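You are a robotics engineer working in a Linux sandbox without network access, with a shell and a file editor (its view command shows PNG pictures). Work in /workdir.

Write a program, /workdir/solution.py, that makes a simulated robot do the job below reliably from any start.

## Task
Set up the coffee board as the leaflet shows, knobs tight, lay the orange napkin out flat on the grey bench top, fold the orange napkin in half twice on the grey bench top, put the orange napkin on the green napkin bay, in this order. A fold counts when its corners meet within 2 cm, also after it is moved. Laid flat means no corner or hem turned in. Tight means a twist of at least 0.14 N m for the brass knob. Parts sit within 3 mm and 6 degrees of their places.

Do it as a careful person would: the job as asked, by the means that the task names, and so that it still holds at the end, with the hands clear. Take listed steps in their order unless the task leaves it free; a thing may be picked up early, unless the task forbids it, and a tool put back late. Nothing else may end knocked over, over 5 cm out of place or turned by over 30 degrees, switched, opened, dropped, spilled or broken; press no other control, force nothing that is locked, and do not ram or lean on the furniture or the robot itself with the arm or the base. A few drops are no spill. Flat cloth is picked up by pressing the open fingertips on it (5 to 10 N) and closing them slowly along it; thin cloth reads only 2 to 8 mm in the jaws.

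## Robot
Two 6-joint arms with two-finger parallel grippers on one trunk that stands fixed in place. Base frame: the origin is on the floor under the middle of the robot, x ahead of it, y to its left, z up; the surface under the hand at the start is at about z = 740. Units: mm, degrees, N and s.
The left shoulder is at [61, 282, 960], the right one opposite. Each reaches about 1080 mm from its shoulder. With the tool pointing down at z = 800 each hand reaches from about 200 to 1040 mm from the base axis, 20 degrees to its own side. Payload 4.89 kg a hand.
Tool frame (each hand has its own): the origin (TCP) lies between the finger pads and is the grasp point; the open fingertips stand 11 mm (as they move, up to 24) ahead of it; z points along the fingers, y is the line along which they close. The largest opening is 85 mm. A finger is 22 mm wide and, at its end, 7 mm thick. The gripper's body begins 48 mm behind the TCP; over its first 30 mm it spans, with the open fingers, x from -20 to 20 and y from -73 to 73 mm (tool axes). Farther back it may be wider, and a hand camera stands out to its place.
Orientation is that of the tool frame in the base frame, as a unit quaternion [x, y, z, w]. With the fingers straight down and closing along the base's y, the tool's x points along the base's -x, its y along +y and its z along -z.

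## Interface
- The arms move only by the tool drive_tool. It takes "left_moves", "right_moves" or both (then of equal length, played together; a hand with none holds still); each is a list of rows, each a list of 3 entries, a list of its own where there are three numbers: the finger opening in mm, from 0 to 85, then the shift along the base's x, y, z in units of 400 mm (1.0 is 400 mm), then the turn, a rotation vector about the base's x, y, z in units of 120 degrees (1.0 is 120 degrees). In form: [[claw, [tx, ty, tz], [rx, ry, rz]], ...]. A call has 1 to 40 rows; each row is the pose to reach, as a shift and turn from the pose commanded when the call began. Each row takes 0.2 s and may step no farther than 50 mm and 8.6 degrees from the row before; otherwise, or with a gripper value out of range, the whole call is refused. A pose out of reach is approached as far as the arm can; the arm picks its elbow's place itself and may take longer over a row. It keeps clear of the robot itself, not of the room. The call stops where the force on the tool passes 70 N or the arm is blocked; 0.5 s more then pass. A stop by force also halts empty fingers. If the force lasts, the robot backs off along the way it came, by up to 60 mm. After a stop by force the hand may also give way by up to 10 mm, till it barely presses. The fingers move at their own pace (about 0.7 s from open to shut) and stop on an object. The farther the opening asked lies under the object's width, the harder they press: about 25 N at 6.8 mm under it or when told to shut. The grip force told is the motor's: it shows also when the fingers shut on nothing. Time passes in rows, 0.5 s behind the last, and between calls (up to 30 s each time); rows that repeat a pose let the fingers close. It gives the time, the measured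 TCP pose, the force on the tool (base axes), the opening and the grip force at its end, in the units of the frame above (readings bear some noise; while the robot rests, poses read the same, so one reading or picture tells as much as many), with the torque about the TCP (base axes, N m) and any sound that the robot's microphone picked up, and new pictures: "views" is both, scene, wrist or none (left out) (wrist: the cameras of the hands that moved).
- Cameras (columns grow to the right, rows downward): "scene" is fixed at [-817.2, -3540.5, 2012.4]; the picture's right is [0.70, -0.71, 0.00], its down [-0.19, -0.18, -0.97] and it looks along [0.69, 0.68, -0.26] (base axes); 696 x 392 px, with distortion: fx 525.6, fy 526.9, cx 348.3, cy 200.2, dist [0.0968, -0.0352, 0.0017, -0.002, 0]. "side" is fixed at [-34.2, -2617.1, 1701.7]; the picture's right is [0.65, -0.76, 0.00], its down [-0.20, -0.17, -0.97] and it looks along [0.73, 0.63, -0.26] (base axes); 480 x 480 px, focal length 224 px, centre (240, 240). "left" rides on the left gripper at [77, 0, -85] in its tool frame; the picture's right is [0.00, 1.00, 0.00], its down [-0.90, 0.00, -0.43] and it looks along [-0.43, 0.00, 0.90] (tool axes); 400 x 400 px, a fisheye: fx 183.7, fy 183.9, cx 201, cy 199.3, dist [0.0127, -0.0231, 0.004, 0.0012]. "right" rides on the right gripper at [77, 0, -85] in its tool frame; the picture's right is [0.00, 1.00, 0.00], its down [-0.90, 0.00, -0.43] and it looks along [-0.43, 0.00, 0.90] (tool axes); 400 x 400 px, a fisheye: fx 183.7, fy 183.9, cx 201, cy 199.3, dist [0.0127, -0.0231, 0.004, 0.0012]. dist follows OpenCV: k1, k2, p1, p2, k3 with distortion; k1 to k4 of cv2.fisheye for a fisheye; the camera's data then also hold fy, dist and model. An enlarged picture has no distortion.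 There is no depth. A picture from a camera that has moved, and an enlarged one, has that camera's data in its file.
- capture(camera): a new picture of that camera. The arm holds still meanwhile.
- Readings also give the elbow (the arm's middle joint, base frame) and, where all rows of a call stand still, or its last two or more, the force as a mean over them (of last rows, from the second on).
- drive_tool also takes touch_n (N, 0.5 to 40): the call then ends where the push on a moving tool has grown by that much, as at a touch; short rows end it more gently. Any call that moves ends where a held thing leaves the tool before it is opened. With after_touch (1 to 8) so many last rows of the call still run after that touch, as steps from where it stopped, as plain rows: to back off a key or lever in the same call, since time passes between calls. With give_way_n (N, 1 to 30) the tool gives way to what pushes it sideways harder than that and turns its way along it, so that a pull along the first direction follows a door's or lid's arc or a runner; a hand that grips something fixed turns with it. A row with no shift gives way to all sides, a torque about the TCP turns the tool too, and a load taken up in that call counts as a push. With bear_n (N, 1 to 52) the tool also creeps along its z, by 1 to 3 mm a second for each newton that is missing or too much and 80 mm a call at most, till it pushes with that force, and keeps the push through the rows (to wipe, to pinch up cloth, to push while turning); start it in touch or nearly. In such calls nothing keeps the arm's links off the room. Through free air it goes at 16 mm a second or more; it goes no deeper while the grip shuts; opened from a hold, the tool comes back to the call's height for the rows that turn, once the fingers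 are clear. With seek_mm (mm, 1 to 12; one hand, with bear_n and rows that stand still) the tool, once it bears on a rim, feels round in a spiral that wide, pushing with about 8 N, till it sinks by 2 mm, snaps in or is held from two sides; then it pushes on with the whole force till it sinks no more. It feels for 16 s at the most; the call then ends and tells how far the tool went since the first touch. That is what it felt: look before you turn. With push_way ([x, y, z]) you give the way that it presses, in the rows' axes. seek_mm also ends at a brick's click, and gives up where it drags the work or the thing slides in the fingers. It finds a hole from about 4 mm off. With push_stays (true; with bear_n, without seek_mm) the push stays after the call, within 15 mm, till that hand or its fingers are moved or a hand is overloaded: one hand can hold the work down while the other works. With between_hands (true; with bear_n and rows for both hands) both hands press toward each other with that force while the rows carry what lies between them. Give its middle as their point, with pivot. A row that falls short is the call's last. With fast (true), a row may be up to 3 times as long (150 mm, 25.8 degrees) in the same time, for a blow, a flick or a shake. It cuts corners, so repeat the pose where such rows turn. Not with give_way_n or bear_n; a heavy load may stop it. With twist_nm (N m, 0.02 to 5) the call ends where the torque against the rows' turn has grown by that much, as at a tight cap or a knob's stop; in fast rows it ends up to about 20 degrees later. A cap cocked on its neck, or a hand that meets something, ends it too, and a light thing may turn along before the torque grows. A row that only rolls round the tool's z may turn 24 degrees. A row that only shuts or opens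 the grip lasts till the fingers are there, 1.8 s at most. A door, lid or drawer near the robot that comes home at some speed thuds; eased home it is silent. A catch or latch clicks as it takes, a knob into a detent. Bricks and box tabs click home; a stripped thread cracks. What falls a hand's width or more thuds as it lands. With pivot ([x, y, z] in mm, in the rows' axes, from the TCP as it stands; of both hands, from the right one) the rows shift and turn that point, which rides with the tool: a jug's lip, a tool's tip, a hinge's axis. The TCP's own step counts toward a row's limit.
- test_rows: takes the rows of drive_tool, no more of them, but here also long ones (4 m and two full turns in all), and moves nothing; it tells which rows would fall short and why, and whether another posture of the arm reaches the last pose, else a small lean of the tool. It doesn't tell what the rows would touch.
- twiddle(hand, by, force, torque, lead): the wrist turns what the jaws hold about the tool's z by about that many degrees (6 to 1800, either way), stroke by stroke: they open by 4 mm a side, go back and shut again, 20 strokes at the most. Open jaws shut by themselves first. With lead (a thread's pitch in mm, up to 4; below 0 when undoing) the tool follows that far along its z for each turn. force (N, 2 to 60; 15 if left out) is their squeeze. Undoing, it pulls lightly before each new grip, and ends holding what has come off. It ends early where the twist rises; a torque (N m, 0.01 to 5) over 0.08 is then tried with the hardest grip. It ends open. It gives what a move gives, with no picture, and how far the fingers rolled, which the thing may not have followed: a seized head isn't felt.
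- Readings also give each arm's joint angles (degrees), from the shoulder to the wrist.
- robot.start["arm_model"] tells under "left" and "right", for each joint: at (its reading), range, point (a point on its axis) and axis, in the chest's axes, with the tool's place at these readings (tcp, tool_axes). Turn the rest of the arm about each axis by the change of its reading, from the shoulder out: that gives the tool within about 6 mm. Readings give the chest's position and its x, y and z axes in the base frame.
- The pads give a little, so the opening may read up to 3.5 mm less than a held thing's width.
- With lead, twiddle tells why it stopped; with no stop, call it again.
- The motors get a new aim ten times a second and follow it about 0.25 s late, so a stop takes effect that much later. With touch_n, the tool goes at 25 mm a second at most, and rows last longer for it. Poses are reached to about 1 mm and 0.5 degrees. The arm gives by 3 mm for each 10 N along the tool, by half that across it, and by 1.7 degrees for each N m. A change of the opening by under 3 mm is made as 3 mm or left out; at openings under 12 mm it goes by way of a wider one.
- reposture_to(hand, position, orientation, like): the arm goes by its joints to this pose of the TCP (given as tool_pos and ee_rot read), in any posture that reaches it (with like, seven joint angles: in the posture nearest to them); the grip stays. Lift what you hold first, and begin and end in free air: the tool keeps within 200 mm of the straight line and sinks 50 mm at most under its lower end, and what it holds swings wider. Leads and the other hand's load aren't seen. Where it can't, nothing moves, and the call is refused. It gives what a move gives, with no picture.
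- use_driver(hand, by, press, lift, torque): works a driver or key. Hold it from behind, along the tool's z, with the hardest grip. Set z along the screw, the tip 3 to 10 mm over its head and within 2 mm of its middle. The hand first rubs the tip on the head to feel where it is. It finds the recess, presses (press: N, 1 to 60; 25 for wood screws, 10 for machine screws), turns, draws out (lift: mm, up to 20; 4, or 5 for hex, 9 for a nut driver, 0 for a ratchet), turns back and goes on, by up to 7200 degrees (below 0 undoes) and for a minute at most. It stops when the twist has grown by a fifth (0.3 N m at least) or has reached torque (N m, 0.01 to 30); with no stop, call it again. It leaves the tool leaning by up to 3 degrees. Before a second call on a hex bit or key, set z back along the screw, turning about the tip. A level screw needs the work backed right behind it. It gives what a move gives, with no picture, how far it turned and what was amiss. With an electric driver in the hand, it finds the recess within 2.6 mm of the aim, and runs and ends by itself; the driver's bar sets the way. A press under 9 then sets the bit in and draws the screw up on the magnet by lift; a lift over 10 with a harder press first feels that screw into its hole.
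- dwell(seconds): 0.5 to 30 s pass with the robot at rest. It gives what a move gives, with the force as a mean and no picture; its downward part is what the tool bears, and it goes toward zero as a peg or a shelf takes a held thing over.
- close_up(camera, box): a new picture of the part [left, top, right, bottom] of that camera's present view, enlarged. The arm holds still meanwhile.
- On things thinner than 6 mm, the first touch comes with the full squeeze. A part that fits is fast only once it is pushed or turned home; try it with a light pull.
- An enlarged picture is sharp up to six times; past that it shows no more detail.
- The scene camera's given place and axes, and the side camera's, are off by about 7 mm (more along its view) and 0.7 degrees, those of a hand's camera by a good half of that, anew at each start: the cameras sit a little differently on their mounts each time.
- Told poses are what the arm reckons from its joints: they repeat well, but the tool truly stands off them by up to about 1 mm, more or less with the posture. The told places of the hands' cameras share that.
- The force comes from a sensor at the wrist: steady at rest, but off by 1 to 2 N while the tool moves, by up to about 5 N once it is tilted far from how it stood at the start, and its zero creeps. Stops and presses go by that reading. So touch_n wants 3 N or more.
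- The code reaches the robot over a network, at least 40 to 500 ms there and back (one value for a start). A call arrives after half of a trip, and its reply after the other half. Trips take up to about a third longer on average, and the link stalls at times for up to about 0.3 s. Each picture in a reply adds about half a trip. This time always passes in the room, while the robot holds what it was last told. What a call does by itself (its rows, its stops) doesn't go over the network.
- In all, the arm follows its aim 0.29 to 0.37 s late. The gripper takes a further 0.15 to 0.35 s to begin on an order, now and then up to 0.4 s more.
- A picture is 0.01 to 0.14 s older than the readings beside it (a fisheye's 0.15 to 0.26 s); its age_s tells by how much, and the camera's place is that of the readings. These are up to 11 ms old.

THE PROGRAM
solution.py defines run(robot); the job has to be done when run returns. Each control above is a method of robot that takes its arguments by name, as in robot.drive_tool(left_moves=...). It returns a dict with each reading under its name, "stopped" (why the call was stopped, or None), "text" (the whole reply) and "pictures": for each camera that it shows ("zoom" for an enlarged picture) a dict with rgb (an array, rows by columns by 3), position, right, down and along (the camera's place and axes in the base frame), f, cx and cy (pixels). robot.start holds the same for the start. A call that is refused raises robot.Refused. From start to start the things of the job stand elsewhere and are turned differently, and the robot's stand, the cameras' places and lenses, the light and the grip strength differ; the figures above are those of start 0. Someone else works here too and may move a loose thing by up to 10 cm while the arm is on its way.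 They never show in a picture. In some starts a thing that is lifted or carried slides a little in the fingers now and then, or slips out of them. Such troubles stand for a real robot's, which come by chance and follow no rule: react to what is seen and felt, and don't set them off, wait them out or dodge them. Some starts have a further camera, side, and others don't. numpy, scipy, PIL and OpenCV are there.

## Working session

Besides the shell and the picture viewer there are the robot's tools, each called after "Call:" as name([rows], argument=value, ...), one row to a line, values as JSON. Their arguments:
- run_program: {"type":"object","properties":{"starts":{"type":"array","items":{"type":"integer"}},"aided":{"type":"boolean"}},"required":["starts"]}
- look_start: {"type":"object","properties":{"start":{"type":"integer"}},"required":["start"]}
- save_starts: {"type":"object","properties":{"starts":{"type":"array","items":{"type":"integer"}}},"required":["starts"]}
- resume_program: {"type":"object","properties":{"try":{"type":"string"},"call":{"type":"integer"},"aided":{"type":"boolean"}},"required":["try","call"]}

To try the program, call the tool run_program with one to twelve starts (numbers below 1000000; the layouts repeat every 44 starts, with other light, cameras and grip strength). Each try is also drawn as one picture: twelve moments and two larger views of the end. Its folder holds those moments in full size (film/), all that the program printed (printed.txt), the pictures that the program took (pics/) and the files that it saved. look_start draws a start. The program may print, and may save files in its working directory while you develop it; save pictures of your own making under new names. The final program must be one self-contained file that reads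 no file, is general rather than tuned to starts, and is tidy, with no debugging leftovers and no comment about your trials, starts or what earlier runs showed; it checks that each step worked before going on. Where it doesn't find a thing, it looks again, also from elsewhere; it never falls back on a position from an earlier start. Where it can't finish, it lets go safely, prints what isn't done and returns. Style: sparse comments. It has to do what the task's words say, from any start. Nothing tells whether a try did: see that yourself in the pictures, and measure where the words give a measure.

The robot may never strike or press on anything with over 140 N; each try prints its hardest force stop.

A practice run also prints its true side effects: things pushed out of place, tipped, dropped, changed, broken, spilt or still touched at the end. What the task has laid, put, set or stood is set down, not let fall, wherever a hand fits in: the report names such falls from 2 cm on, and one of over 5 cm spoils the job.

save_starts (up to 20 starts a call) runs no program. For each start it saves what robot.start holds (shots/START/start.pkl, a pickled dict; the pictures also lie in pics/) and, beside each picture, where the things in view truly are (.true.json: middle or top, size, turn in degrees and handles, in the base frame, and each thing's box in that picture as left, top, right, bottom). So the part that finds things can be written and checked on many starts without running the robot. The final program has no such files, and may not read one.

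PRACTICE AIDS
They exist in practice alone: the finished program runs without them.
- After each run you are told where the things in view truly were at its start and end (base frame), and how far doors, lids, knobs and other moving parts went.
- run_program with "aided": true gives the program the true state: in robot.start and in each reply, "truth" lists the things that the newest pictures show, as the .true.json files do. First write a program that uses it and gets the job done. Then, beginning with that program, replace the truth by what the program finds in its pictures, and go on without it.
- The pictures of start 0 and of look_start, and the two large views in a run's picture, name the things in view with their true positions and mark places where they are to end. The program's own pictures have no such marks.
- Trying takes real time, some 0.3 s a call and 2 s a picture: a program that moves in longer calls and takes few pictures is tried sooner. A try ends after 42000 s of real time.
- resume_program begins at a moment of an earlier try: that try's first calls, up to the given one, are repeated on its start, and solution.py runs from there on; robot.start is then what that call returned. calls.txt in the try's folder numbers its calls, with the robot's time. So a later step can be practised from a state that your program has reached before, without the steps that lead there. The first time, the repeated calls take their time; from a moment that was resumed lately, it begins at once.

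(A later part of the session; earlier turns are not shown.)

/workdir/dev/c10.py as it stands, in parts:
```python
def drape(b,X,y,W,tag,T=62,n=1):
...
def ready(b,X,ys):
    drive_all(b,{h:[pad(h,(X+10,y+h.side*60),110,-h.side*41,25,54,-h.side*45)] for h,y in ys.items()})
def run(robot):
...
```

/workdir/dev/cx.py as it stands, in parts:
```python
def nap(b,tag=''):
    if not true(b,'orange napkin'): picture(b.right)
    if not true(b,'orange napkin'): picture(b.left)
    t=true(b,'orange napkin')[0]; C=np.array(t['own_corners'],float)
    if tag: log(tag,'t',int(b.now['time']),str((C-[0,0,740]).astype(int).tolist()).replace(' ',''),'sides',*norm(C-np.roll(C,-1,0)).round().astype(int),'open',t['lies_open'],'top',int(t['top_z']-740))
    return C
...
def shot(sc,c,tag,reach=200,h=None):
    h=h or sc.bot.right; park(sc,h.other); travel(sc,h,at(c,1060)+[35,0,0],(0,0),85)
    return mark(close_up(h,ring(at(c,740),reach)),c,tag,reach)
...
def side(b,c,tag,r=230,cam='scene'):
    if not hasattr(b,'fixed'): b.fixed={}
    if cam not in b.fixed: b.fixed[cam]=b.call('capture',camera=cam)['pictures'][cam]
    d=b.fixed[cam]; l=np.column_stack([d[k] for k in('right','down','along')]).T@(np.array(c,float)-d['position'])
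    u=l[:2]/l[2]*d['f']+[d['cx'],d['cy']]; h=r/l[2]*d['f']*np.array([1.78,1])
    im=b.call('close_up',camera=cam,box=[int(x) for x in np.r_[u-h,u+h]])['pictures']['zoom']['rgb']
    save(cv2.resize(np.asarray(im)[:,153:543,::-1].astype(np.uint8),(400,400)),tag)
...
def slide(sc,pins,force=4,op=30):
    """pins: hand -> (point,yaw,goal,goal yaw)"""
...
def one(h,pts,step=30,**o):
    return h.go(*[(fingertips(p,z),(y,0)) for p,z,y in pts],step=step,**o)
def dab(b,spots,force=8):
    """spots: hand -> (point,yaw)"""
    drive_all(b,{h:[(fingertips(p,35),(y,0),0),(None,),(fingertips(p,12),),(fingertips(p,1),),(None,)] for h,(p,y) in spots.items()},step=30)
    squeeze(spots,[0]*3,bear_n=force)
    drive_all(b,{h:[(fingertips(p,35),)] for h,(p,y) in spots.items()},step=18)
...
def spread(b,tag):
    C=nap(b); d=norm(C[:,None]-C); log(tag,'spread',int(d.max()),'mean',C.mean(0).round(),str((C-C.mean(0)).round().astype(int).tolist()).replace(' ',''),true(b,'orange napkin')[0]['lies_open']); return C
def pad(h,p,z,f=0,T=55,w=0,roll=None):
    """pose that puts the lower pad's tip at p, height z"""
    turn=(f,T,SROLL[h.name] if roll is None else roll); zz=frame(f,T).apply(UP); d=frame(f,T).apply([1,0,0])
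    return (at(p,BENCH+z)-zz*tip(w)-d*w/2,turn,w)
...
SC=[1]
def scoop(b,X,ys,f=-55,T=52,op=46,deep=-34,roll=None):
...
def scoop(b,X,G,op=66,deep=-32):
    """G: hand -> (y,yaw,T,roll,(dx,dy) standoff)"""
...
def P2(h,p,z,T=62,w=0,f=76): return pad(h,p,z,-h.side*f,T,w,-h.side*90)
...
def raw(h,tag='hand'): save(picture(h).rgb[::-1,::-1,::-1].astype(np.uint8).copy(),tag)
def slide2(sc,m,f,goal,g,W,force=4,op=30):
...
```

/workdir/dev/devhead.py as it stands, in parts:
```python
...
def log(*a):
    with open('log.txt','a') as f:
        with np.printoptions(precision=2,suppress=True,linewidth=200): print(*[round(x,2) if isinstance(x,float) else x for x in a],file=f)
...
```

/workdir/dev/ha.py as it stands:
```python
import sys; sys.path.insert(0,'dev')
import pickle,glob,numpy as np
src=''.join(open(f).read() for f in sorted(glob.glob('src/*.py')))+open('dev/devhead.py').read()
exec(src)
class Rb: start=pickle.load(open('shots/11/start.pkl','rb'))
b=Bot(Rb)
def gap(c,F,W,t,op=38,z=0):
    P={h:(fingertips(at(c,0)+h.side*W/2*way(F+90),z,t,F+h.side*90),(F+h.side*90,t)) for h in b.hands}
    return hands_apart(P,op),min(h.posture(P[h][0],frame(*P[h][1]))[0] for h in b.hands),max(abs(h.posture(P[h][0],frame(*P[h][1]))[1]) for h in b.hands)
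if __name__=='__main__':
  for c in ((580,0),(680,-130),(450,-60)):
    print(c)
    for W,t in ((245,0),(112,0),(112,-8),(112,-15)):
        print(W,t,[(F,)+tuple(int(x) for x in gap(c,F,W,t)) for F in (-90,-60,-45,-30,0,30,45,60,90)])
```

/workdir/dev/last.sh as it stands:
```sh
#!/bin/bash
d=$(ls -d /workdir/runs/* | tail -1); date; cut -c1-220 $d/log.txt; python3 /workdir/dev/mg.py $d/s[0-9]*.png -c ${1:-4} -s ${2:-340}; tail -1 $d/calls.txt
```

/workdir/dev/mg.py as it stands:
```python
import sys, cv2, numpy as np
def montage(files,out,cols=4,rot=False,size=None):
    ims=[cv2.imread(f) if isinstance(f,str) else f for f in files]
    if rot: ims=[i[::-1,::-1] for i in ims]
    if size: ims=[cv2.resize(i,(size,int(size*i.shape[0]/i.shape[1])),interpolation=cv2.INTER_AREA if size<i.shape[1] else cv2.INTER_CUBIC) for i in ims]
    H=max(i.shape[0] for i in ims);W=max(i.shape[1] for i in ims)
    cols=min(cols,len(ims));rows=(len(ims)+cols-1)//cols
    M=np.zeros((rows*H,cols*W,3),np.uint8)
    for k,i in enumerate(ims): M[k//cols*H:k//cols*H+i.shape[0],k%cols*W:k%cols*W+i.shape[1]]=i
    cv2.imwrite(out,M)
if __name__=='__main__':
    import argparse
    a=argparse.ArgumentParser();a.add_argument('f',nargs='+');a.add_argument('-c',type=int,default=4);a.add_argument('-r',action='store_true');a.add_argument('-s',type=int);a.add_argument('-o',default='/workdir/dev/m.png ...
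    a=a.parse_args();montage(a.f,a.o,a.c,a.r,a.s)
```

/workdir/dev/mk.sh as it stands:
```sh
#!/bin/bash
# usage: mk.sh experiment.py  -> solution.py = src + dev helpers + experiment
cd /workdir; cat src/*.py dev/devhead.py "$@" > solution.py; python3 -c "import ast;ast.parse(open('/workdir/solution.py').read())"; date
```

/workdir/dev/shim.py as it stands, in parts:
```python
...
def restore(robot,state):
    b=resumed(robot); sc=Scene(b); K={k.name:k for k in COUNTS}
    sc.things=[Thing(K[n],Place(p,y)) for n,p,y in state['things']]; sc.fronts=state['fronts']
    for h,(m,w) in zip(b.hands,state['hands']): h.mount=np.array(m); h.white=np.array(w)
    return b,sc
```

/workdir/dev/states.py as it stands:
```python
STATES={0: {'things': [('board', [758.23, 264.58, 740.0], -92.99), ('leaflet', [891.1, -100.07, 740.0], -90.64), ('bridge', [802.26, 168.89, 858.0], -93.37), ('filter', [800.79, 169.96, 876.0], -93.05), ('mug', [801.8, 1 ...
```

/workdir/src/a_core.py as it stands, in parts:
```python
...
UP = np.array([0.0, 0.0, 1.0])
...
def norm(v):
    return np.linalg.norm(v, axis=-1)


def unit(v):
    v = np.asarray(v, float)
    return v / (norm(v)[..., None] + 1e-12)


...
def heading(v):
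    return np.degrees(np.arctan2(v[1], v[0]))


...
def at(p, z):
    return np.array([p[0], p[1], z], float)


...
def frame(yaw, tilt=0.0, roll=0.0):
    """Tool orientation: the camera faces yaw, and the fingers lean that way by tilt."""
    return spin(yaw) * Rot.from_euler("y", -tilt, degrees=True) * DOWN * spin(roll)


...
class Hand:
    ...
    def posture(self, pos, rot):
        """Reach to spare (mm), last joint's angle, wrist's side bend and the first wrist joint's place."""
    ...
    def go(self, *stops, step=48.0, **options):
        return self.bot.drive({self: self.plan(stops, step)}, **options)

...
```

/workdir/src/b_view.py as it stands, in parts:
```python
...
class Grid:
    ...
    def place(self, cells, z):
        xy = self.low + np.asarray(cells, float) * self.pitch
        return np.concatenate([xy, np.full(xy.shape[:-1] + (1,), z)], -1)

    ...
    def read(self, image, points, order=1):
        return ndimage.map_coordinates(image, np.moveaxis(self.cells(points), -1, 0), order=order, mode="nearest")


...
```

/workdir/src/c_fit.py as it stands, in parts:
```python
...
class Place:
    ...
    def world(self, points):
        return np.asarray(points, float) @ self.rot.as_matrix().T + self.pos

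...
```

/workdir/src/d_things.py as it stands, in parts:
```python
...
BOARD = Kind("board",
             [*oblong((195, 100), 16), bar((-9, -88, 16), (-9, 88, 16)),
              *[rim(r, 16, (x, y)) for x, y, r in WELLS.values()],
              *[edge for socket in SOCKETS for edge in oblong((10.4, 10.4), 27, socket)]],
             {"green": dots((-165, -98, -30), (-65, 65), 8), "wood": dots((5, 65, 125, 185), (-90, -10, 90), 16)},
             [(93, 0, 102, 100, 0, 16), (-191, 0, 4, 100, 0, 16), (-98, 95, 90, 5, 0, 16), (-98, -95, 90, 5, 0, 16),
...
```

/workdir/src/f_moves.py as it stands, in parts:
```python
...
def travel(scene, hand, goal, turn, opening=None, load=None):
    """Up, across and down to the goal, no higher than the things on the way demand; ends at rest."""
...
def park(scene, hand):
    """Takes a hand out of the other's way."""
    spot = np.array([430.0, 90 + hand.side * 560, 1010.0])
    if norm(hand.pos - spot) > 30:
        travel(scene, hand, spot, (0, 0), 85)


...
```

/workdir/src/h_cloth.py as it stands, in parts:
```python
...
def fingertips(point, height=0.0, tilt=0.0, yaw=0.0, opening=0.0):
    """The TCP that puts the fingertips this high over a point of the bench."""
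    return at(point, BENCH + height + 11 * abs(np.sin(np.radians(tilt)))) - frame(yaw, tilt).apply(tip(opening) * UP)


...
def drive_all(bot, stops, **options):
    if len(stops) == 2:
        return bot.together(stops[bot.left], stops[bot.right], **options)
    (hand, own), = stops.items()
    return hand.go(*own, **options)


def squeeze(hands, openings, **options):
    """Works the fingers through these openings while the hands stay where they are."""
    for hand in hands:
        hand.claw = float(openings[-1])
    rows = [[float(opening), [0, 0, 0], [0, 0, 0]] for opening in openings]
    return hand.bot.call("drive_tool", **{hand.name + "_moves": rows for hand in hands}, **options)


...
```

```bash
cd /workdir && dev/last.sh 5 280
```

```text
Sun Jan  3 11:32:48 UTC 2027
slid t 1166 [[408,122,1],[653,84,24],[643,-164,12],[403,-136,-20]] sides 249 248 244 259 open 0.88 top 24
  under None [(np.float64(0.0), array([-0.7,  0.3, -0.5])), (np.float64(1.0), array([ 1.3,  1.6, -2.3]))]
under t 1179 [[408,122,1],[653,84,24],[643,-164,12],[403,-136,-20]] sides 249 248 244 259 open 0.88 top 24
risen t 1181 [[410,122,15],[653,84,24],[643,-164,12],[408,-137,15]] sides 246 248 237 259 open 0.9 top 26
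  scoop None [(1.6, array([-0.7, -0.3, -0.7]), [[-0.0, 8.0, -28.0]]), (2.0, array([ 1.1,  1.9, -2.4]), [[0.0, 0.0, -26.0]])]
  taut 248 254 -2.6 4.3 1.6 2.0 stopped in row 4 (le
hang t 1193 [[392,124,228],[406,95,-19],[412,-159,-17],[384,-133,228]] sides 249 254 248 257 open 0.14 top 229
laid t 1197 [[599,123,129],[450,97,1],[455,-159,1],[592,-133,127]] sides 198 256 188 256 open 0.61 top 129
half t 1201 [[502,108,89],[460,96,1],[445,-160,1],[493,-149,88]] sides 98 256 100 257 open 0.49 top 89
near t 1203 [[465,96,40],[462,93,1],[438,-162,1],[457,-160,38]] sides 39 256 42 256 open 0.48 top 40
placed t 1207 [[454,94,28],[457,92,1],[427,-164,1],[446,-163,26]] sides 27 258 31 257 open 0.48 top 28
free t 1212 [[448,97,12],[457,92,1],[428,-164,1],[441,-163,6]] sides 15 258 14 260 open 0.48 top 16
fold1 t 1225 [[448,97,12],[457,92,1],[428,-164,1],[441,-163,6]] sides 15 258 14 260 open 0.48 top 16
CALL 22
  slide [array([-0.6,  0.8,  1.8]), array([-0.5,  2. ,  6.4])] None [np.float64(3.0), np.float64(3.0)]
turned t 1246 [[700,49,14],[698,41,1],[437,42,1],[439,28,5]] sides 15 261 15 262 open 0.49 top 14
384 1247.0 s close_up
```

View /workdir/dev/m.png

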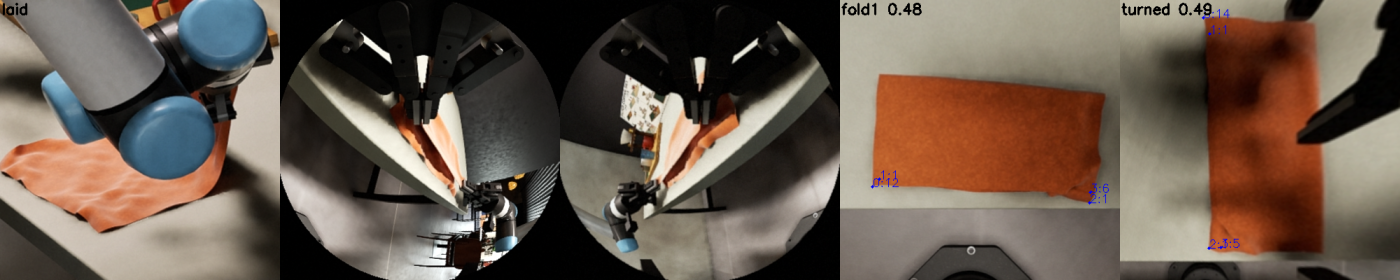

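```bash
cd /workdir
python3 - <<'E'
s=open('/workdir/dev/c10.py').read().split('def run')[0]
s+='''def run(robot):
    b,sc=restore(robot,STATES[11]); L,R=b.hands; X=425
    C=nap(b,'strip'); o=np.argsort(C[:,0]); nr,fr=C[o[:2]].mean(0),C[o[2:]].mean(0); e=unit(at(fr-nr,0)); m=at((nr+fr)/2+np.cross(e,UP)*62,740)
    goal=np.array([X-22+norm(fr-nr)/2,m[1],740]); slide2(sc,m,heading(e)-90,goal,-90,160)
    drive_all(b,{h:[(h.pos+[0,h.side*120,60],(0,0))] for h in b.hands})
    C=shot(sc,goal,'edge',170); y=C[o[:2],1].mean(); ys={L:y,R:y-128}; SC[0]=2; ready(b,X,ys)
    if not scoop(b,X,ys,ins=23,look=1): return
    drape(b,X,y-64,128-46,'fold2',n=2)
    C=shot(sc,(X+80,y-64,740),'fold2',120); spread(b,'fold2')
'''
open('/workdir/dev/c12.py','w').write(s)
E
dev/mk.sh dev/shim.py dev/states.py dev/cx.py dev/c12.py
```

```text
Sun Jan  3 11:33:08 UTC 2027
```

Call:
resume_program(try="049_start11", call=384, aided=true)

```text
start 11: the program ran to its end; ended at 1333 s after 38 calls; force stops 0; side effects: none; picture: runs/050_start11/film.png
truly, at the start (base frame, mm): coffee board middle [710.0, 403.0, 753.0], turned -92.0 degrees; stand bridge middle [789.0, -297.0, 745.0], turned -67.0 degrees; coffee dripper middle [494.0, 313.0, 771.0], turned 4.0 degrees; stand post middle [875.0, -75.0, 811.0], turned -75.0 degrees; stand post middle [889.0, -129.0, 811.0], turned -75.0 degrees; mesh filter middle [532.0, 417.0, 762.0], turned -110.0 degrees; enamel mug middle [517.0, 558.0, 770.0], turned 144.0 degrees; sugar pot middle [578.0, 654.0, 760.0], turned 146.0 degrees; milk pot middle [482.0, 159.0, 767.0], turned -42.0 degrees; small water glass middle [560.0, 229.0, 771.0], turned -94.0 degrees; sugar pot lid middle [557.0, 745.0, 752.0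], turned 114.0 degrees; brass knob middle [766.0, 54.0, 748.0], turned 0.0 degrees; brass knob middle [632.0, -79.0, 748.0], turned -6.0 degrees; orange napkin middle [561.0, -20.0, 757.0], its own corners [[672.0, 48.0, 741.0], [658.0, -9.0, 741.0], [432.0, -57.0, 741.0], [542.0, -39.0, 767.0]], 27% lying open; grey bench top top [780.0, 200.0, 740.0], turned -90.0 degrees; green napkin bay top [714.0, 500.0, 748.0], turned -92.0 degrees
truly, at the end (base frame, mm): coffee board middle [707.0, 403.0, 753.0], turned -93.0 degrees; stand bridge middle [751.0, 308.0, 863.0], turned 88.0 degrees; coffee dripper middle [751.0, 309.0, 887.0], turned 76.0 degrees; stand post middle [753.0, 366.0, 813.0], turned -3.0 degrees; stand post middle [749.0, 252.0, 813.0], turned -94.0 degrees; mesh filter middle [752.0, 309.0, 898.0], turned -52.0 degrees; enamel mug middle [740.0, 309.0, 778.0], turned -93.0 degrees; sugar pot middle [648.0, 375.0, 768.0], turned 145.0 degrees; milk pot middle [645.0, 310.0, 775.0], turned -14.0 degrees; small water glass middle [642.0, 248.0, 779.0], turned -36.0 degrees; sugar pot lid middle [648.0, 375.0, 793.0], turned 36.0 degrees; brass knob middle [753.0, 366.0, 876.0], turned -11.0 degrees; brass knob middle [749.0, 252.0, 876.0], turned 34.0 degrees; orange napkin middle [517.0, -20.0, 746.0], its own corners [[488.0, 58.0, 741.0], [446.0, 26.0, 751.0], [457.0, 47.0, 743.0], [462.0, 35.0, 751.0]], 27% lying open; grey bench top top [780.0, 200.0, 740.0], turned -90.0 degrees; green napkin bay top [712.0, 501.0, 748.0], turned -93.0 degrees
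```

```bash
cd /workdir && dev/last.sh 5 280
```

```text
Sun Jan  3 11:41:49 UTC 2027
strip t 1247 [[700,49,14],[698,41,1],[437,42,1],[439,28,5]] sides 15 261 15 262 open 0.49 top 14
  slide [array([0. , 0.7, 0.9]), array([1.2, 0.6, 3.2])] None [np.float64(0.0), np.float64(1.0)]
edge t 1269 [[668,44,13],[666,36,1],[405,47,-7],[406,34,2]] sides 15 261 16 262 open 0.49 top 14
  under None [(np.float64(1.0), array([-0.7,  0.3, -1. ])), (np.float64(1.0), array([ 1. ,  1. , -1.8]))]
under t 1281 [[668,44,13],[666,36,1],[405,47,-7],[406,34,2]] sides 15 261 16 262 open 0.49 top 14
risen t 1284 [[668,44,13],[666,36,1],[403,45,15],[407,32,12]] sides 15 264 14 261 open 0.49 top 24
  scoop None [(2.0, array([-0.4, -7.6,  4.3]), [[-1.0, 4.0, -17.0], [1.0, 3.0, -33.0]]), (2.0, array([ 1.5,  8.6, -1.1]), [[-51.0, 23.0, 75.0], [-63.0, 30.0, 84.0]])]
  taut 121 120 -4.3 6.5 2.0 2.0 stopped in row 3 (le
hang t 1300 [[434,58,1],[390,23,-21],[387,45,231],[390,31,224]] sides 60 253 16 229 open 0.1 top 231
laid t 1305 [[487,59,1],[448,22,16],[593,45,130],[597,31,123]] sides 56 186 16 167 open 0.32 top 130
half t 1308 [[487,59,1],[448,22,16],[496,46,91],[499,32,84]] sides 56 92 16 88 open 0.25 top 91
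near t 1310 [[487,59,1],[448,22,16],[474,48,42],[478,34,35]] sides 56 45 16 43 open 0.26 top 42
placed t 1313 [[488,59,1],[446,26,7],[466,48,30],[469,34,23]] sides 54 38 16 38 open 0.26 top 30
free t 1318 [[488,58,1],[446,26,11],[457,47,3],[462,35,11]] sides 54 25 15 36 open 0.27 top 24
fold2 t 1331 [[488,58,1],[446,26,11],[457,47,3],[462,35,11]] sides 54 25 15 36 open 0.27 top 24
fold2 spread 53 mean [463.  42. 746.] [[25,16,-6],[-17,-16,4],[-6,6,-4],[-1,-6,4]] 0.27
422 1332.0 s close_up
```

View /workdir/dev/m.png

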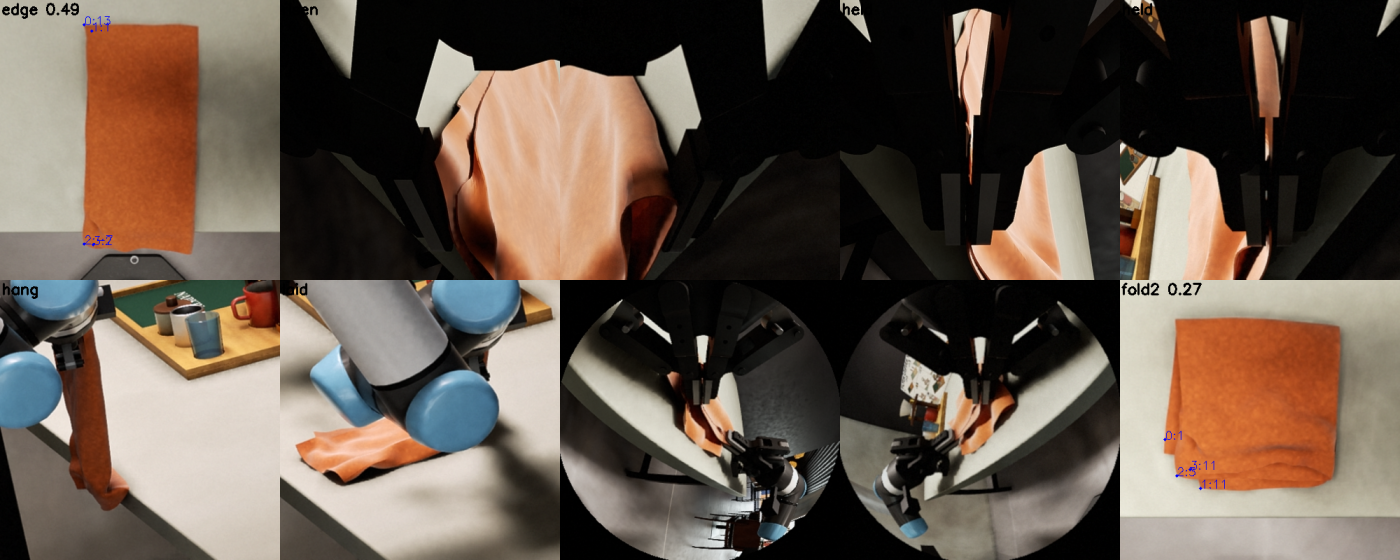

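```bash
cd /workdir
cat > dev/q1.py <<'E'
exec(open('dev/ha.py').read().split("def gap")[0]); exec(open('dev/cx.py').read())
L=b.left
for roll in (-90,0,60,90,180): print(roll,'cam dir',frame(-76,62,roll).apply([1,0,0]).round(2))
for x,z,f,T in ((408,0,76,62),(450,150,90,62),(575,14,90,62),(575,14,104,62),(575,14,104,50),(670,14,104,62)):
    for y in (-150,-60,40,140,250):
        o=[]
        for roll in (-90,-135,-180,-225,-270):
            p,turn,_=pad(L,(x,y),z,-f,T,0,roll); s,r,bend,j=L.posture(p,frame(*turn)); o.append(f'{r:5.0f}')
        print(x,z,f,T,y,*o,'slack',int(s),'bend',int(bend))
E
python3 dev/q1.py; sed -n '385,402p' runs/050_start11/calls.txt | tr '\n' ';'
```

```text
-90 cam dir [-0.97 -0.24  0.  ]
0 cam dir [-0.11  0.46 -0.88]
60 cam dir [ 0.78  0.44 -0.44]
90 cam dir [ 0.97  0.24 -0.  ]
180 cam dir [ 0.11 -0.46  0.88]
408 0 76 62 -150   -66  -111  -156   159   114 slack 178 bend -37
408 0 76 62 -60   -56  -101  -146   169   124 slack 106 bend -46
408 0 76 62 40   -34   -79  -124  -169   146 slack 26 bend -57
408 0 76 62 140     6   -39   -84  -129  -174 slack -45 bend -61
408 0 76 62 250    44    -1   -46   -91  -136 slack -41 bend -53
450 150 90 62 -150   -45   -90  -135   180   135 slack 188 bend -52
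450 150 90 62 -60   -30   -75  -120  -165   150 slack 120 bend -58
450 150 90 62 40    -3   -48   -93  -138   177 slack 68 bend -61
450 150 90 62 140    27   -18   -63  -108  -153 slack 63 bend -59
450 150 90 62 250    50     5   -40   -85  -130 slack 93 bend -50
575 14 90 62 -150   -38   -83  -128  -173   142 slack 283 bend -55
575 14 90 62 -60   -24   -69  -114  -159   156 slack 245 bend -59
575 14 90 62 40    -2   -47   -92  -137   178 slack 196 bend -61
575 14 90 62 140    21   -24   -69  -114  -159 slack 177 bend -60
575 14 90 62 250    41    -4   -49   -94  -139 slack 190 bend -54
575 14 104 62 -150   -11   -56  -101  -146   169 slack 254 bend -61
575 14 104 62 -60     6   -39   -84  -129  -174 slack 285 bend -61
575 14 104 62 40    25   -20   -65  -110  -155 slack 255 bend -59
575 14 104 62 140    41    -4   -49   -94  -139 slack 247 bend -54
575 14 104 62 250    54     9   -36   -81  -126 slack 259 bend -47
575 14 104 50 -150   -12   -57  -102  -147   168 slack 250 bend -49
575 14 104 50 -60    -0   -45   -90  -135   180 slack 287 bend -49
575 14 104 50 40    14   -31   -76  -121  -166 slack 249 bend -49
575 14 104 50 140    29   -16   -61  -106  -151 slack 231 bend -46
575 14 104 50 250    43    -2   -47   -92  -137 slack 233 bend -41
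670 14 104 62 -150    -6   -51   -96  -141   174 slack 172 bend -61
670 14 104 62 -60     9   -36   -81  -126  -171 slack 212 bend -61
670 14 104 62 40    25   -20   -65  -110  -155 slack 237 bend -59
670 14 104 62 140    39    -6   -51   -96  -141 slack 243 bend -55
670 14 104 62 250    52     7   -38   -83  -128 slack 232 bend -49
385 1247.7 s capture;386 1248.5 s capture;387 1250.8 s drive_tool;388 1253.0 s drive_tool;389 1254.5 s drive_tool;390 1257.4 s drive_tool;391 1258.6 s drive_tool;392 1262.0 s drive_tool;393 1266.5 s drive_tool;394 1269.7 s drive_tool;395 1270.2 s close_up;396 1274.4 s drive_tool;397 1277.9 s drive_tool;398 1281.8 s drive_tool;399 1284.6 s drive_tool;400 1285.2 s close_up;401 1285.9 s close_up;402 1289.7 s drive_tool;
```

```bash
cd /workdir && cat >> dev/cx.py <<'E'
def P3(h,p,z,a,T=62,w=0): return pad(h,p,z,-h.side*(76+28*a/180),T,w,-h.side*(90+a*165/180))
def over(b,stops,W,step=25,w=0,d=None,**o):
    """stops: (x,y,height,flip,tilt)"""
    return drive_all(b,{h:[P3(h,np.array([x,y+h.side*W/2])+(d[h] if d else 0),z,a,T,w) for x,y,z,a,T in stops] for h in b.hands},step=step,**o)
E
python3 - <<'E'
s=open('/workdir/dev/c10.py').read().split('def run')[0]
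s+='''def run(robot):
    b,sc=restore(robot,STATES[11]); L,R=b.hands; X=425; T=62
    C=nap(b,'edge'); o=np.argsort(C[:,0]); y=C[o[:2],1].mean(); ys={L:y,R:y-128}; SC[0]=2; ready(b,X,ys)
    if not scoop(b,X,ys,ins=23): return
    y-=64; W=82; low=o[2:]; high=o[:2]; gap=lambda C:C[low].mean(0)-C[high].mean(0)
    over(b,[(X-12,y,40,15,T),(X,y,90,45,T),(X+20,y,130,80,T),(X+20,y,130,80,T)],W); C=nap(b,'top'); side(b,(500,y,800),'top',150)
    for h in b.hands: raw(h)
    x=C[low,0].mean()
    over(b,[(x-95,y,118,110,T),(x-45,y,82,140,T),(x-45,y,82,140,T)],W); C=nap(b,'half'); side(b,(500,y,800),'half',150); g=gap(C); x=x-45+g[0]; y+=g[1]
    for h in b.hands: raw(h)
    over(b,[(x-12,y,40,170,T),(x-6,y,28,180,T),(x-6,y,28,180,T)],W,step=15); C=nap(b,'near'); g=gap(C); x+=g[0]-6; y+=g[1]
    for h in b.hands: raw(h)
    over(b,[(x,y,17,180,T)]*2,W,step=8); nap(b,'placed')
    over(b,[(x,y,17,180,T)]*4,W,w=18); over(b,[(x,y,27,180,T)]*2,W+100,w=18,step=10); nap(b,'free')
    drive_all(b,{h:[(h.pos+130*UP,),(h.pos+190*UP,(0,0,0))] for h in b.hands})
    C=shot(sc,(X+120,y,740),'fold2',120); spread(b,'fold2')
'''
open('/workdir/dev/c12.py','w').write(s)
E
dev/mk.sh dev/shim.py dev/states.py dev/cx.py dev/c12.py
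```

```text
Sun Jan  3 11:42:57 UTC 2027
```

Call:
resume_program(try="050_start11", call=391, aided=true)

```text
start 11: the program ran to its end; ended at 1322 s after 27 calls; force stops 0; side effects: none; picture: runs/051_start11/film.png
truly, at the start (base frame, mm): coffee board middle [710.0, 403.0, 753.0], turned -92.0 degrees; stand bridge middle [789.0, -297.0, 745.0], turned -67.0 degrees; coffee dripper middle [494.0, 313.0, 771.0], turned 4.0 degrees; stand post middle [875.0, -75.0, 811.0], turned -75.0 degrees; stand post middle [889.0, -129.0, 811.0], turned -75.0 degrees; mesh filter middle [532.0, 417.0, 762.0], turned -110.0 degrees; enamel mug middle [517.0, 558.0, 770.0], turned 144.0 degrees; sugar pot middle [578.0, 654.0, 760.0], turned 146.0 degrees; milk pot middle [482.0, 159.0, 767.0], turned -42.0 degrees; small water glass middle [560.0, 229.0, 771.0], turned -94.0 degrees; sugar pot lid middle [557.0, 745.0, 752.0], turned 114.0 degrees; brass knob middle [766.0, 54.0, 748.0], turned 0.0 degrees; brass knob middle [632.0, -79.0, 748.0], turned -6.0 degrees; orange napkin middle [561.0, -20.0, 757.0], its own corners [[672.0, 48.0, 741.0], [658.0, -9.0, 741.0], [432.0, -57.0, 741.0], [542.0, -39.0, 767.0]], 27% lying open; grey bench top top [780.0, 200.0, 740.0], turned -90.0 degrees; green napkin bay top [714.0, 500.0, 748.0], turned -92.0 degrees
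truly, at the end (base frame, mm): coffee board middle [707.0, 403.0, 753.0], turned -93.0 degrees; stand bridge middle [751.0, 308.0, 863.0], turned 88.0 degrees; coffee dripper middle [751.0, 309.0, 887.0], turned 75.0 degrees; stand post middle [754.0, 366.0, 813.0], turned -3.0 degrees; stand post middle [749.0, 252.0, 813.0], turned -94.0 degrees; mesh filter middle [754.0, 312.0, 898.0], turned -57.0 degrees; enamel mug middle [740.0, 309.0, 778.0], turned -93.0 degrees; sugar pot middle [648.0, 375.0, 768.0], turned 145.0 degrees; milk pot middle [645.0, 310.0, 775.0], turned -14.0 degrees; small water glass middle [642.0, 248.0, 779.0], turned -36.0 degrees; sugar pot lid middle [648.0, 375.0, 793.0], turned 36.0 degrees; brass knob middle [754.0, 366.0, 876.0], turned -11.0 degrees; brass knob middle [749.0, 252.0, 876.0], turned 34.0 degrees; orange napkin middle [567.0, -32.0, 745.0], its own corners [[626.0, 32.0, 742.0], [623.0, 28.0, 741.0], [631.0, 35.0, 763.0], [625.0, 27.0, 752.0]], 26% lying open; grey bench top top [780.0, 200.0, 740.0], turned -90.0 degrees; green napkin bay top [712.0, 501.0, 748.0], turned -93.0 degrees
```

```bash
cd /workdir && dev/last.sh 5 280
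```

```text
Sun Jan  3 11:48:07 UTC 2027
edge t 1258 [[668,42,15],[666,35,1],[405,47,-5],[407,35,3]] sides 16 261 15 261 open 0.49 top 15
  under None [(np.float64(1.0), array([-0.3,  0.7, -0.8])), (np.float64(1.0), array([ 1.4,  1.3, -2.6]))]
under t 1273 [[668,43,13],[666,35,1],[405,47,-7],[407,35,2]] sides 15 261 15 261 open 0.49 top 14
risen t 1275 [[668,43,13],[666,35,1],[403,46,16],[407,32,13]] sides 15 264 15 261 open 0.49 top 25
  scoop None [(2.0, array([-0.5, -0.9,  5.1]), [[-0.0, 6.0, -19.0], [0.0, 4.0, -33.0]]), (2.0, array([1.6, 4.1, 2.6]), [[-53.0, 23.0, 80.0], [-63.0, 30.0, 86.0]])]
top t 1283 [[623,32,12],[622,25,1],[445,47,142],[447,37,132]] sides 13 227 14 213 open 0.35 top 148
half t 1289 [[624,31,12],[622,25,1],[580,47,97],[576,38,86]] sides 13 107 15 88 open 0.26 top 99
near t 1294 [[623,32,12],[622,25,1],[624,32,44],[615,23,35]] sides 13 44 16 26 open 0.25 top 44
placed t 1298 [[625,31,2],[622,26,1],[626,33,33],[617,24,24]] sides 6 33 16 24 open 0.26 top 33
free t 1302 [[626,32,2],[623,28,1],[631,35,23],[625,27,12]] sides 5 24 15 11 open 0.26 top 23
fold2 t 1321 [[626,32,2],[623,28,1],[631,35,23],[625,27,12]] sides 5 24 15 11 open 0.26 top 23
fold2 spread 24 mean [626.  30. 750.] [[0,2,-8],[-3,-2,-8],[5,4,14],[-1,-4,2]] 0.26
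418 1321.5 s close_up
```

View /workdir/dev/m.png

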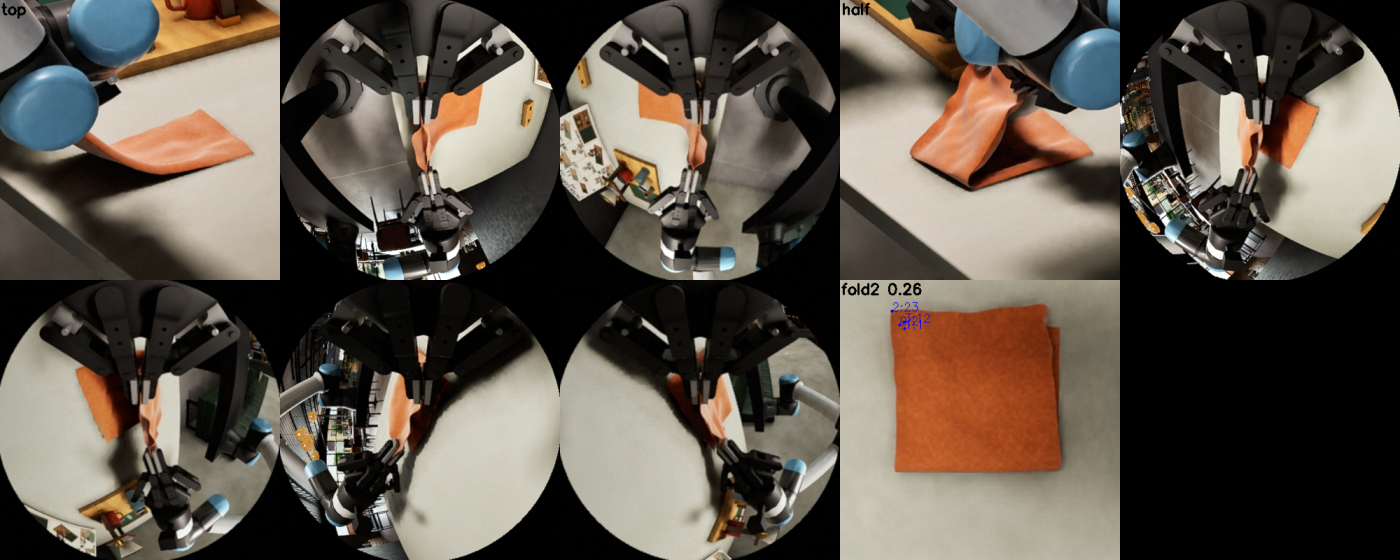

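```bash
cd /workdir
tail -8 runs/051_start11/calls.txt | tr '\n' ';'
python3 - <<'E'
s=open('/workdir/dev/c10.py').read().split('def run')[0]
s+='''def run(robot):
    b,sc=restore(robot,STATES[11]); L,R=b.hands; X=425; T=62
    C=spread(b,'folded'); k=at(C.mean(0),740); m=k+[-62,-64,0]
    park(sc,R); travel(sc,L,fingertips(k+[-6,-6,0],50),(0,0),0); dab(b,{L:(k+[-6,-6,0],0)}); spread(b,'dabbed')
    goal=np.array([X-22+64,m[1],740])
    slide(sc,{L:(m,-45,goal+[30,0,0],45)},op=80); C=spread(b,'twisted'); shot(sc,goal,'twisted',120,L)
    k=at(C.mean(0),740); m=k+[62,-64,0]
    slide(sc,{L:(m,45,m+[X-22-k[0],0,0],45)},op=80); C=spread(b,'edge')
    ys={L:C[:,1].mean()}; SC[0]=4; ready(b,X,ys)
    if not scoop(b,X,ys,ins=28,look=1): return
    bay=sc.one(BOARD).place.world([-98,0,8]); g=bay[:2]+[-62,64-28]; y=ys[L]
    P=lambda p,z,T=62:P2(L,p,z,T)
    L.go(P((X,y-28),60),P((X+30,y-40),140),P((X+30,y),220),(None,),step=30); spread(b,'up'); side(b,L.pos-[0,0,70],'up',130)
    L.go(P((X+60,g[1]),220),P(g+[50,-30],220),(None,),step=40); side(b,L.pos-[0,0,70],'over',150); raw(L)
    L.go(P(g+[50,-30],160),P(g+[25,-15],100),(None,),step=20); side(b,at(bay,790),'touch',150)
    L.go(P(g+[5,-3],50,55),P(g,24,52),(None,),step=15); spread(b,'down'); side(b,at(bay,790),'down',150); log(L.force)
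    L.go(*[P2(L,g,24,52,20)]*4,P2(L,g+[-10,45],45,52,20),P2(L,g+[-10,55],120,52,20),step=10); C=spread(b,'free')
    travel(sc,L,fingertips(C.mean(0)+[6,-6,0],60),(0,0),0); k=C.mean(0)+[6,-6,0]
    L.go((fingertips(k,22),),(fingertips(k,14),),(None,),step=10); squeeze([L],[0]*3,bear_n=6); L.go((fingertips(k,70),),step=15); spread(b,'dabbed')
    shot(sc,at(bay,740),'bay',130,L)
'''
open('/workdir/dev/c13.py','w').write(s)
E
dev/mk.sh dev/shim.py dev/states.py dev/cx.py dev/c13.py
```

```text
411 1298.0 s drive_tool;412 1300.1 s drive_tool;413 1302.4 s drive_tool;414 1311.5 s drive_tool;415 1314.0 s drive_tool;416 1318.6 s drive_tool;417 1321.0 s drive_tool;418 1321.5 s close_up;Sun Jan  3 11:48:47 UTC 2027
```

Call:
resume_program(try="051_start11", call=417, aided=true)

```text
start 11: the program ran to its end; ended at 1423 s after 41 calls; force stops 0; side effects: none; picture: runs/052_start11/film.png
truly, at the start (base frame, mm): coffee board middle [710.0, 403.0, 753.0], turned -92.0 degrees; stand bridge middle [789.0, -297.0, 745.0], turned -67.0 degrees; coffee dripper middle [494.0, 313.0, 771.0], turned 4.0 degrees; stand post middle [875.0, -75.0, 811.0], turned -75.0 degrees; stand post middle [889.0, -129.0, 811.0], turned -75.0 degrees; mesh filter middle [532.0, 417.0, 762.0], turned -110.0 degrees; enamel mug middle [517.0, 558.0, 770.0], turned 144.0 degrees; sugar pot middle [578.0, 654.0, 760.0], turned 146.0 degrees; milk pot middle [482.0, 159.0, 767.0], turned -42.0 degrees; small water glass middle [560.0, 229.0, 771.0], turned -94.0 degrees; sugar pot lid middle [557.0, 745.0, 752.0], turned 114.0 degrees; brass knob middle [766.0, 54.0, 748.0], turned 0.0 degrees; brass knob middle [632.0, -79.0, 748.0], turned -6.0 degrees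; orange napkin middle [561.0, -20.0, 757.0], its own corners [[672.0, 48.0, 741.0], [658.0, -9.0, 741.0], [432.0, -57.0, 741.0], [542.0, -39.0, 767.0]], 27% lying open; grey bench top top [780.0, 200.0, 740.0], turned -90.0 degrees; green napkin bay top [714.0, 500.0, 748.0], turned -92.0 degrees
truly, at the end (base frame, mm): coffee board middle [707.0, 403.0, 753.0], turned -93.0 degrees; stand bridge middle [751.0, 308.0, 863.0], turned 88.0 degrees; coffee dripper middle [751.0, 309.0, 887.0], turned 75.0 degrees; stand post middle [753.0, 366.0, 813.0], turned -3.0 degrees; stand post middle [749.0, 252.0, 813.0], turned -94.0 degrees; mesh filter middle [753.0, 312.0, 898.0], turned -57.0 degrees; enamel mug middle [740.0, 309.0, 778.0], turned -93.0 degrees; sugar pot middle [648.0, 375.0, 768.0], turned 145.0 degrees; milk pot middle [645.0, 310.0, 775.0], turned -14.0 degrees; small water glass middle [642.0, 248.0, 779.0], turned -36.0 degrees; sugar pot lid middle [648.0, 375.0, 793.0], turned 36.0 degrees; brass knob middle [753.0, 366.0, 876.0], turned -11.0 degrees; brass knob middle [749.0, 252.0, 876.0], turned 34.0 degrees; orange napkin middle [691.0, 515.0, 757.0], its own corners [[641.0, 567.0, 749.0], [648.0, 562.0, 749.0], [626.0, 572.0, 752.0], [640.0, 573.0, 749.0]], 23% lying open; grey bench top top [780.0, 200.0, 740.0], turned -90.0 degrees; green napkin bay top [712.0, 501.0, 748.0], turned -93.0 degrees
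```

```bash
cd /workdir && dev/last.sh 5 280
```

```text
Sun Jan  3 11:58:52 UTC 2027
folded spread 24 mean [626.  30. 750.] [[0,2,-8],[-3,-2,-8],[5,4,14],[-1,-4,2]] 0.26
dabbed spread 18 mean [626.  32. 744.] [[-1,0,-4],[-4,-2,-4],[6,6,8],[-2,-4,-2]] 0.27
  slide [array([0.8, 0.8, 3.9])] None
twisted spread 17 mean [433.  29. 744.] [[0,-1,-4],[3,-3,-4],[-6,6,8],[4,-2,-2]] 0.27
twisted t 1353 [[433,28,1],[436,26,1],[427,35,13],[437,27,3]] sides 4 17 16 5 open 0.27 top 18
  slide [array([2.4, 0.6, 4.1])] None
edge spread 22 mean [404.  29. 739.] [[0,-1,-4],[4,-4,-6],[-7,7,10],[4,-2,1]] 0.27
  under None [(np.float64(1.0), array([ 0. ,  0.2, -0.8]))]
under t 1375 [[404,28,-5],[408,25,-7],[397,36,9],[408,27,0]] sides 5 22 17 6 open 0.27 top 18
risen t 1378 [[405,26,16],[408,24,14],[401,31,28],[409,25,16]] sides 4 17 16 4 open 0.27 top 28
  scoop None [(3.2, array([-0.6, -0.9,  3.1]), [[1.0, 5.0, -25.0], [-0.0, 9.0, -28.0], [0.0, 3.0, -31.0], [-1.0, -1.0, -41.0]])]
up spread 17 mean [452.  56. 973.] [[0,0,0],[2,-5,-4],[-7,7,5],[6,-1,-1]] 0.14
down spread 16 mean [647. 563. 784.] [[0,0,0],[2,-4,-4],[-6,6,6],[5,-1,-2]] 0.2
[-0.1 -0.2 -0.2]
free spread 21 mean [646. 568. 752.] [[1,1,-3],[8,-4,-3],[-11,4,4],[2,0,3]] 0.22
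dabbed spread 24 mean [639. 568. 750.] [[2,-2,-1],[9,-6,-1],[-13,4,2],[1,4,-1]] 0.23
bay t 1421 [[641,567,9],[648,562,9],[626,572,12],[640,573,9]] sides 9 24 14 6 open 0.23 top 42
458 1422.0 s close_up
```

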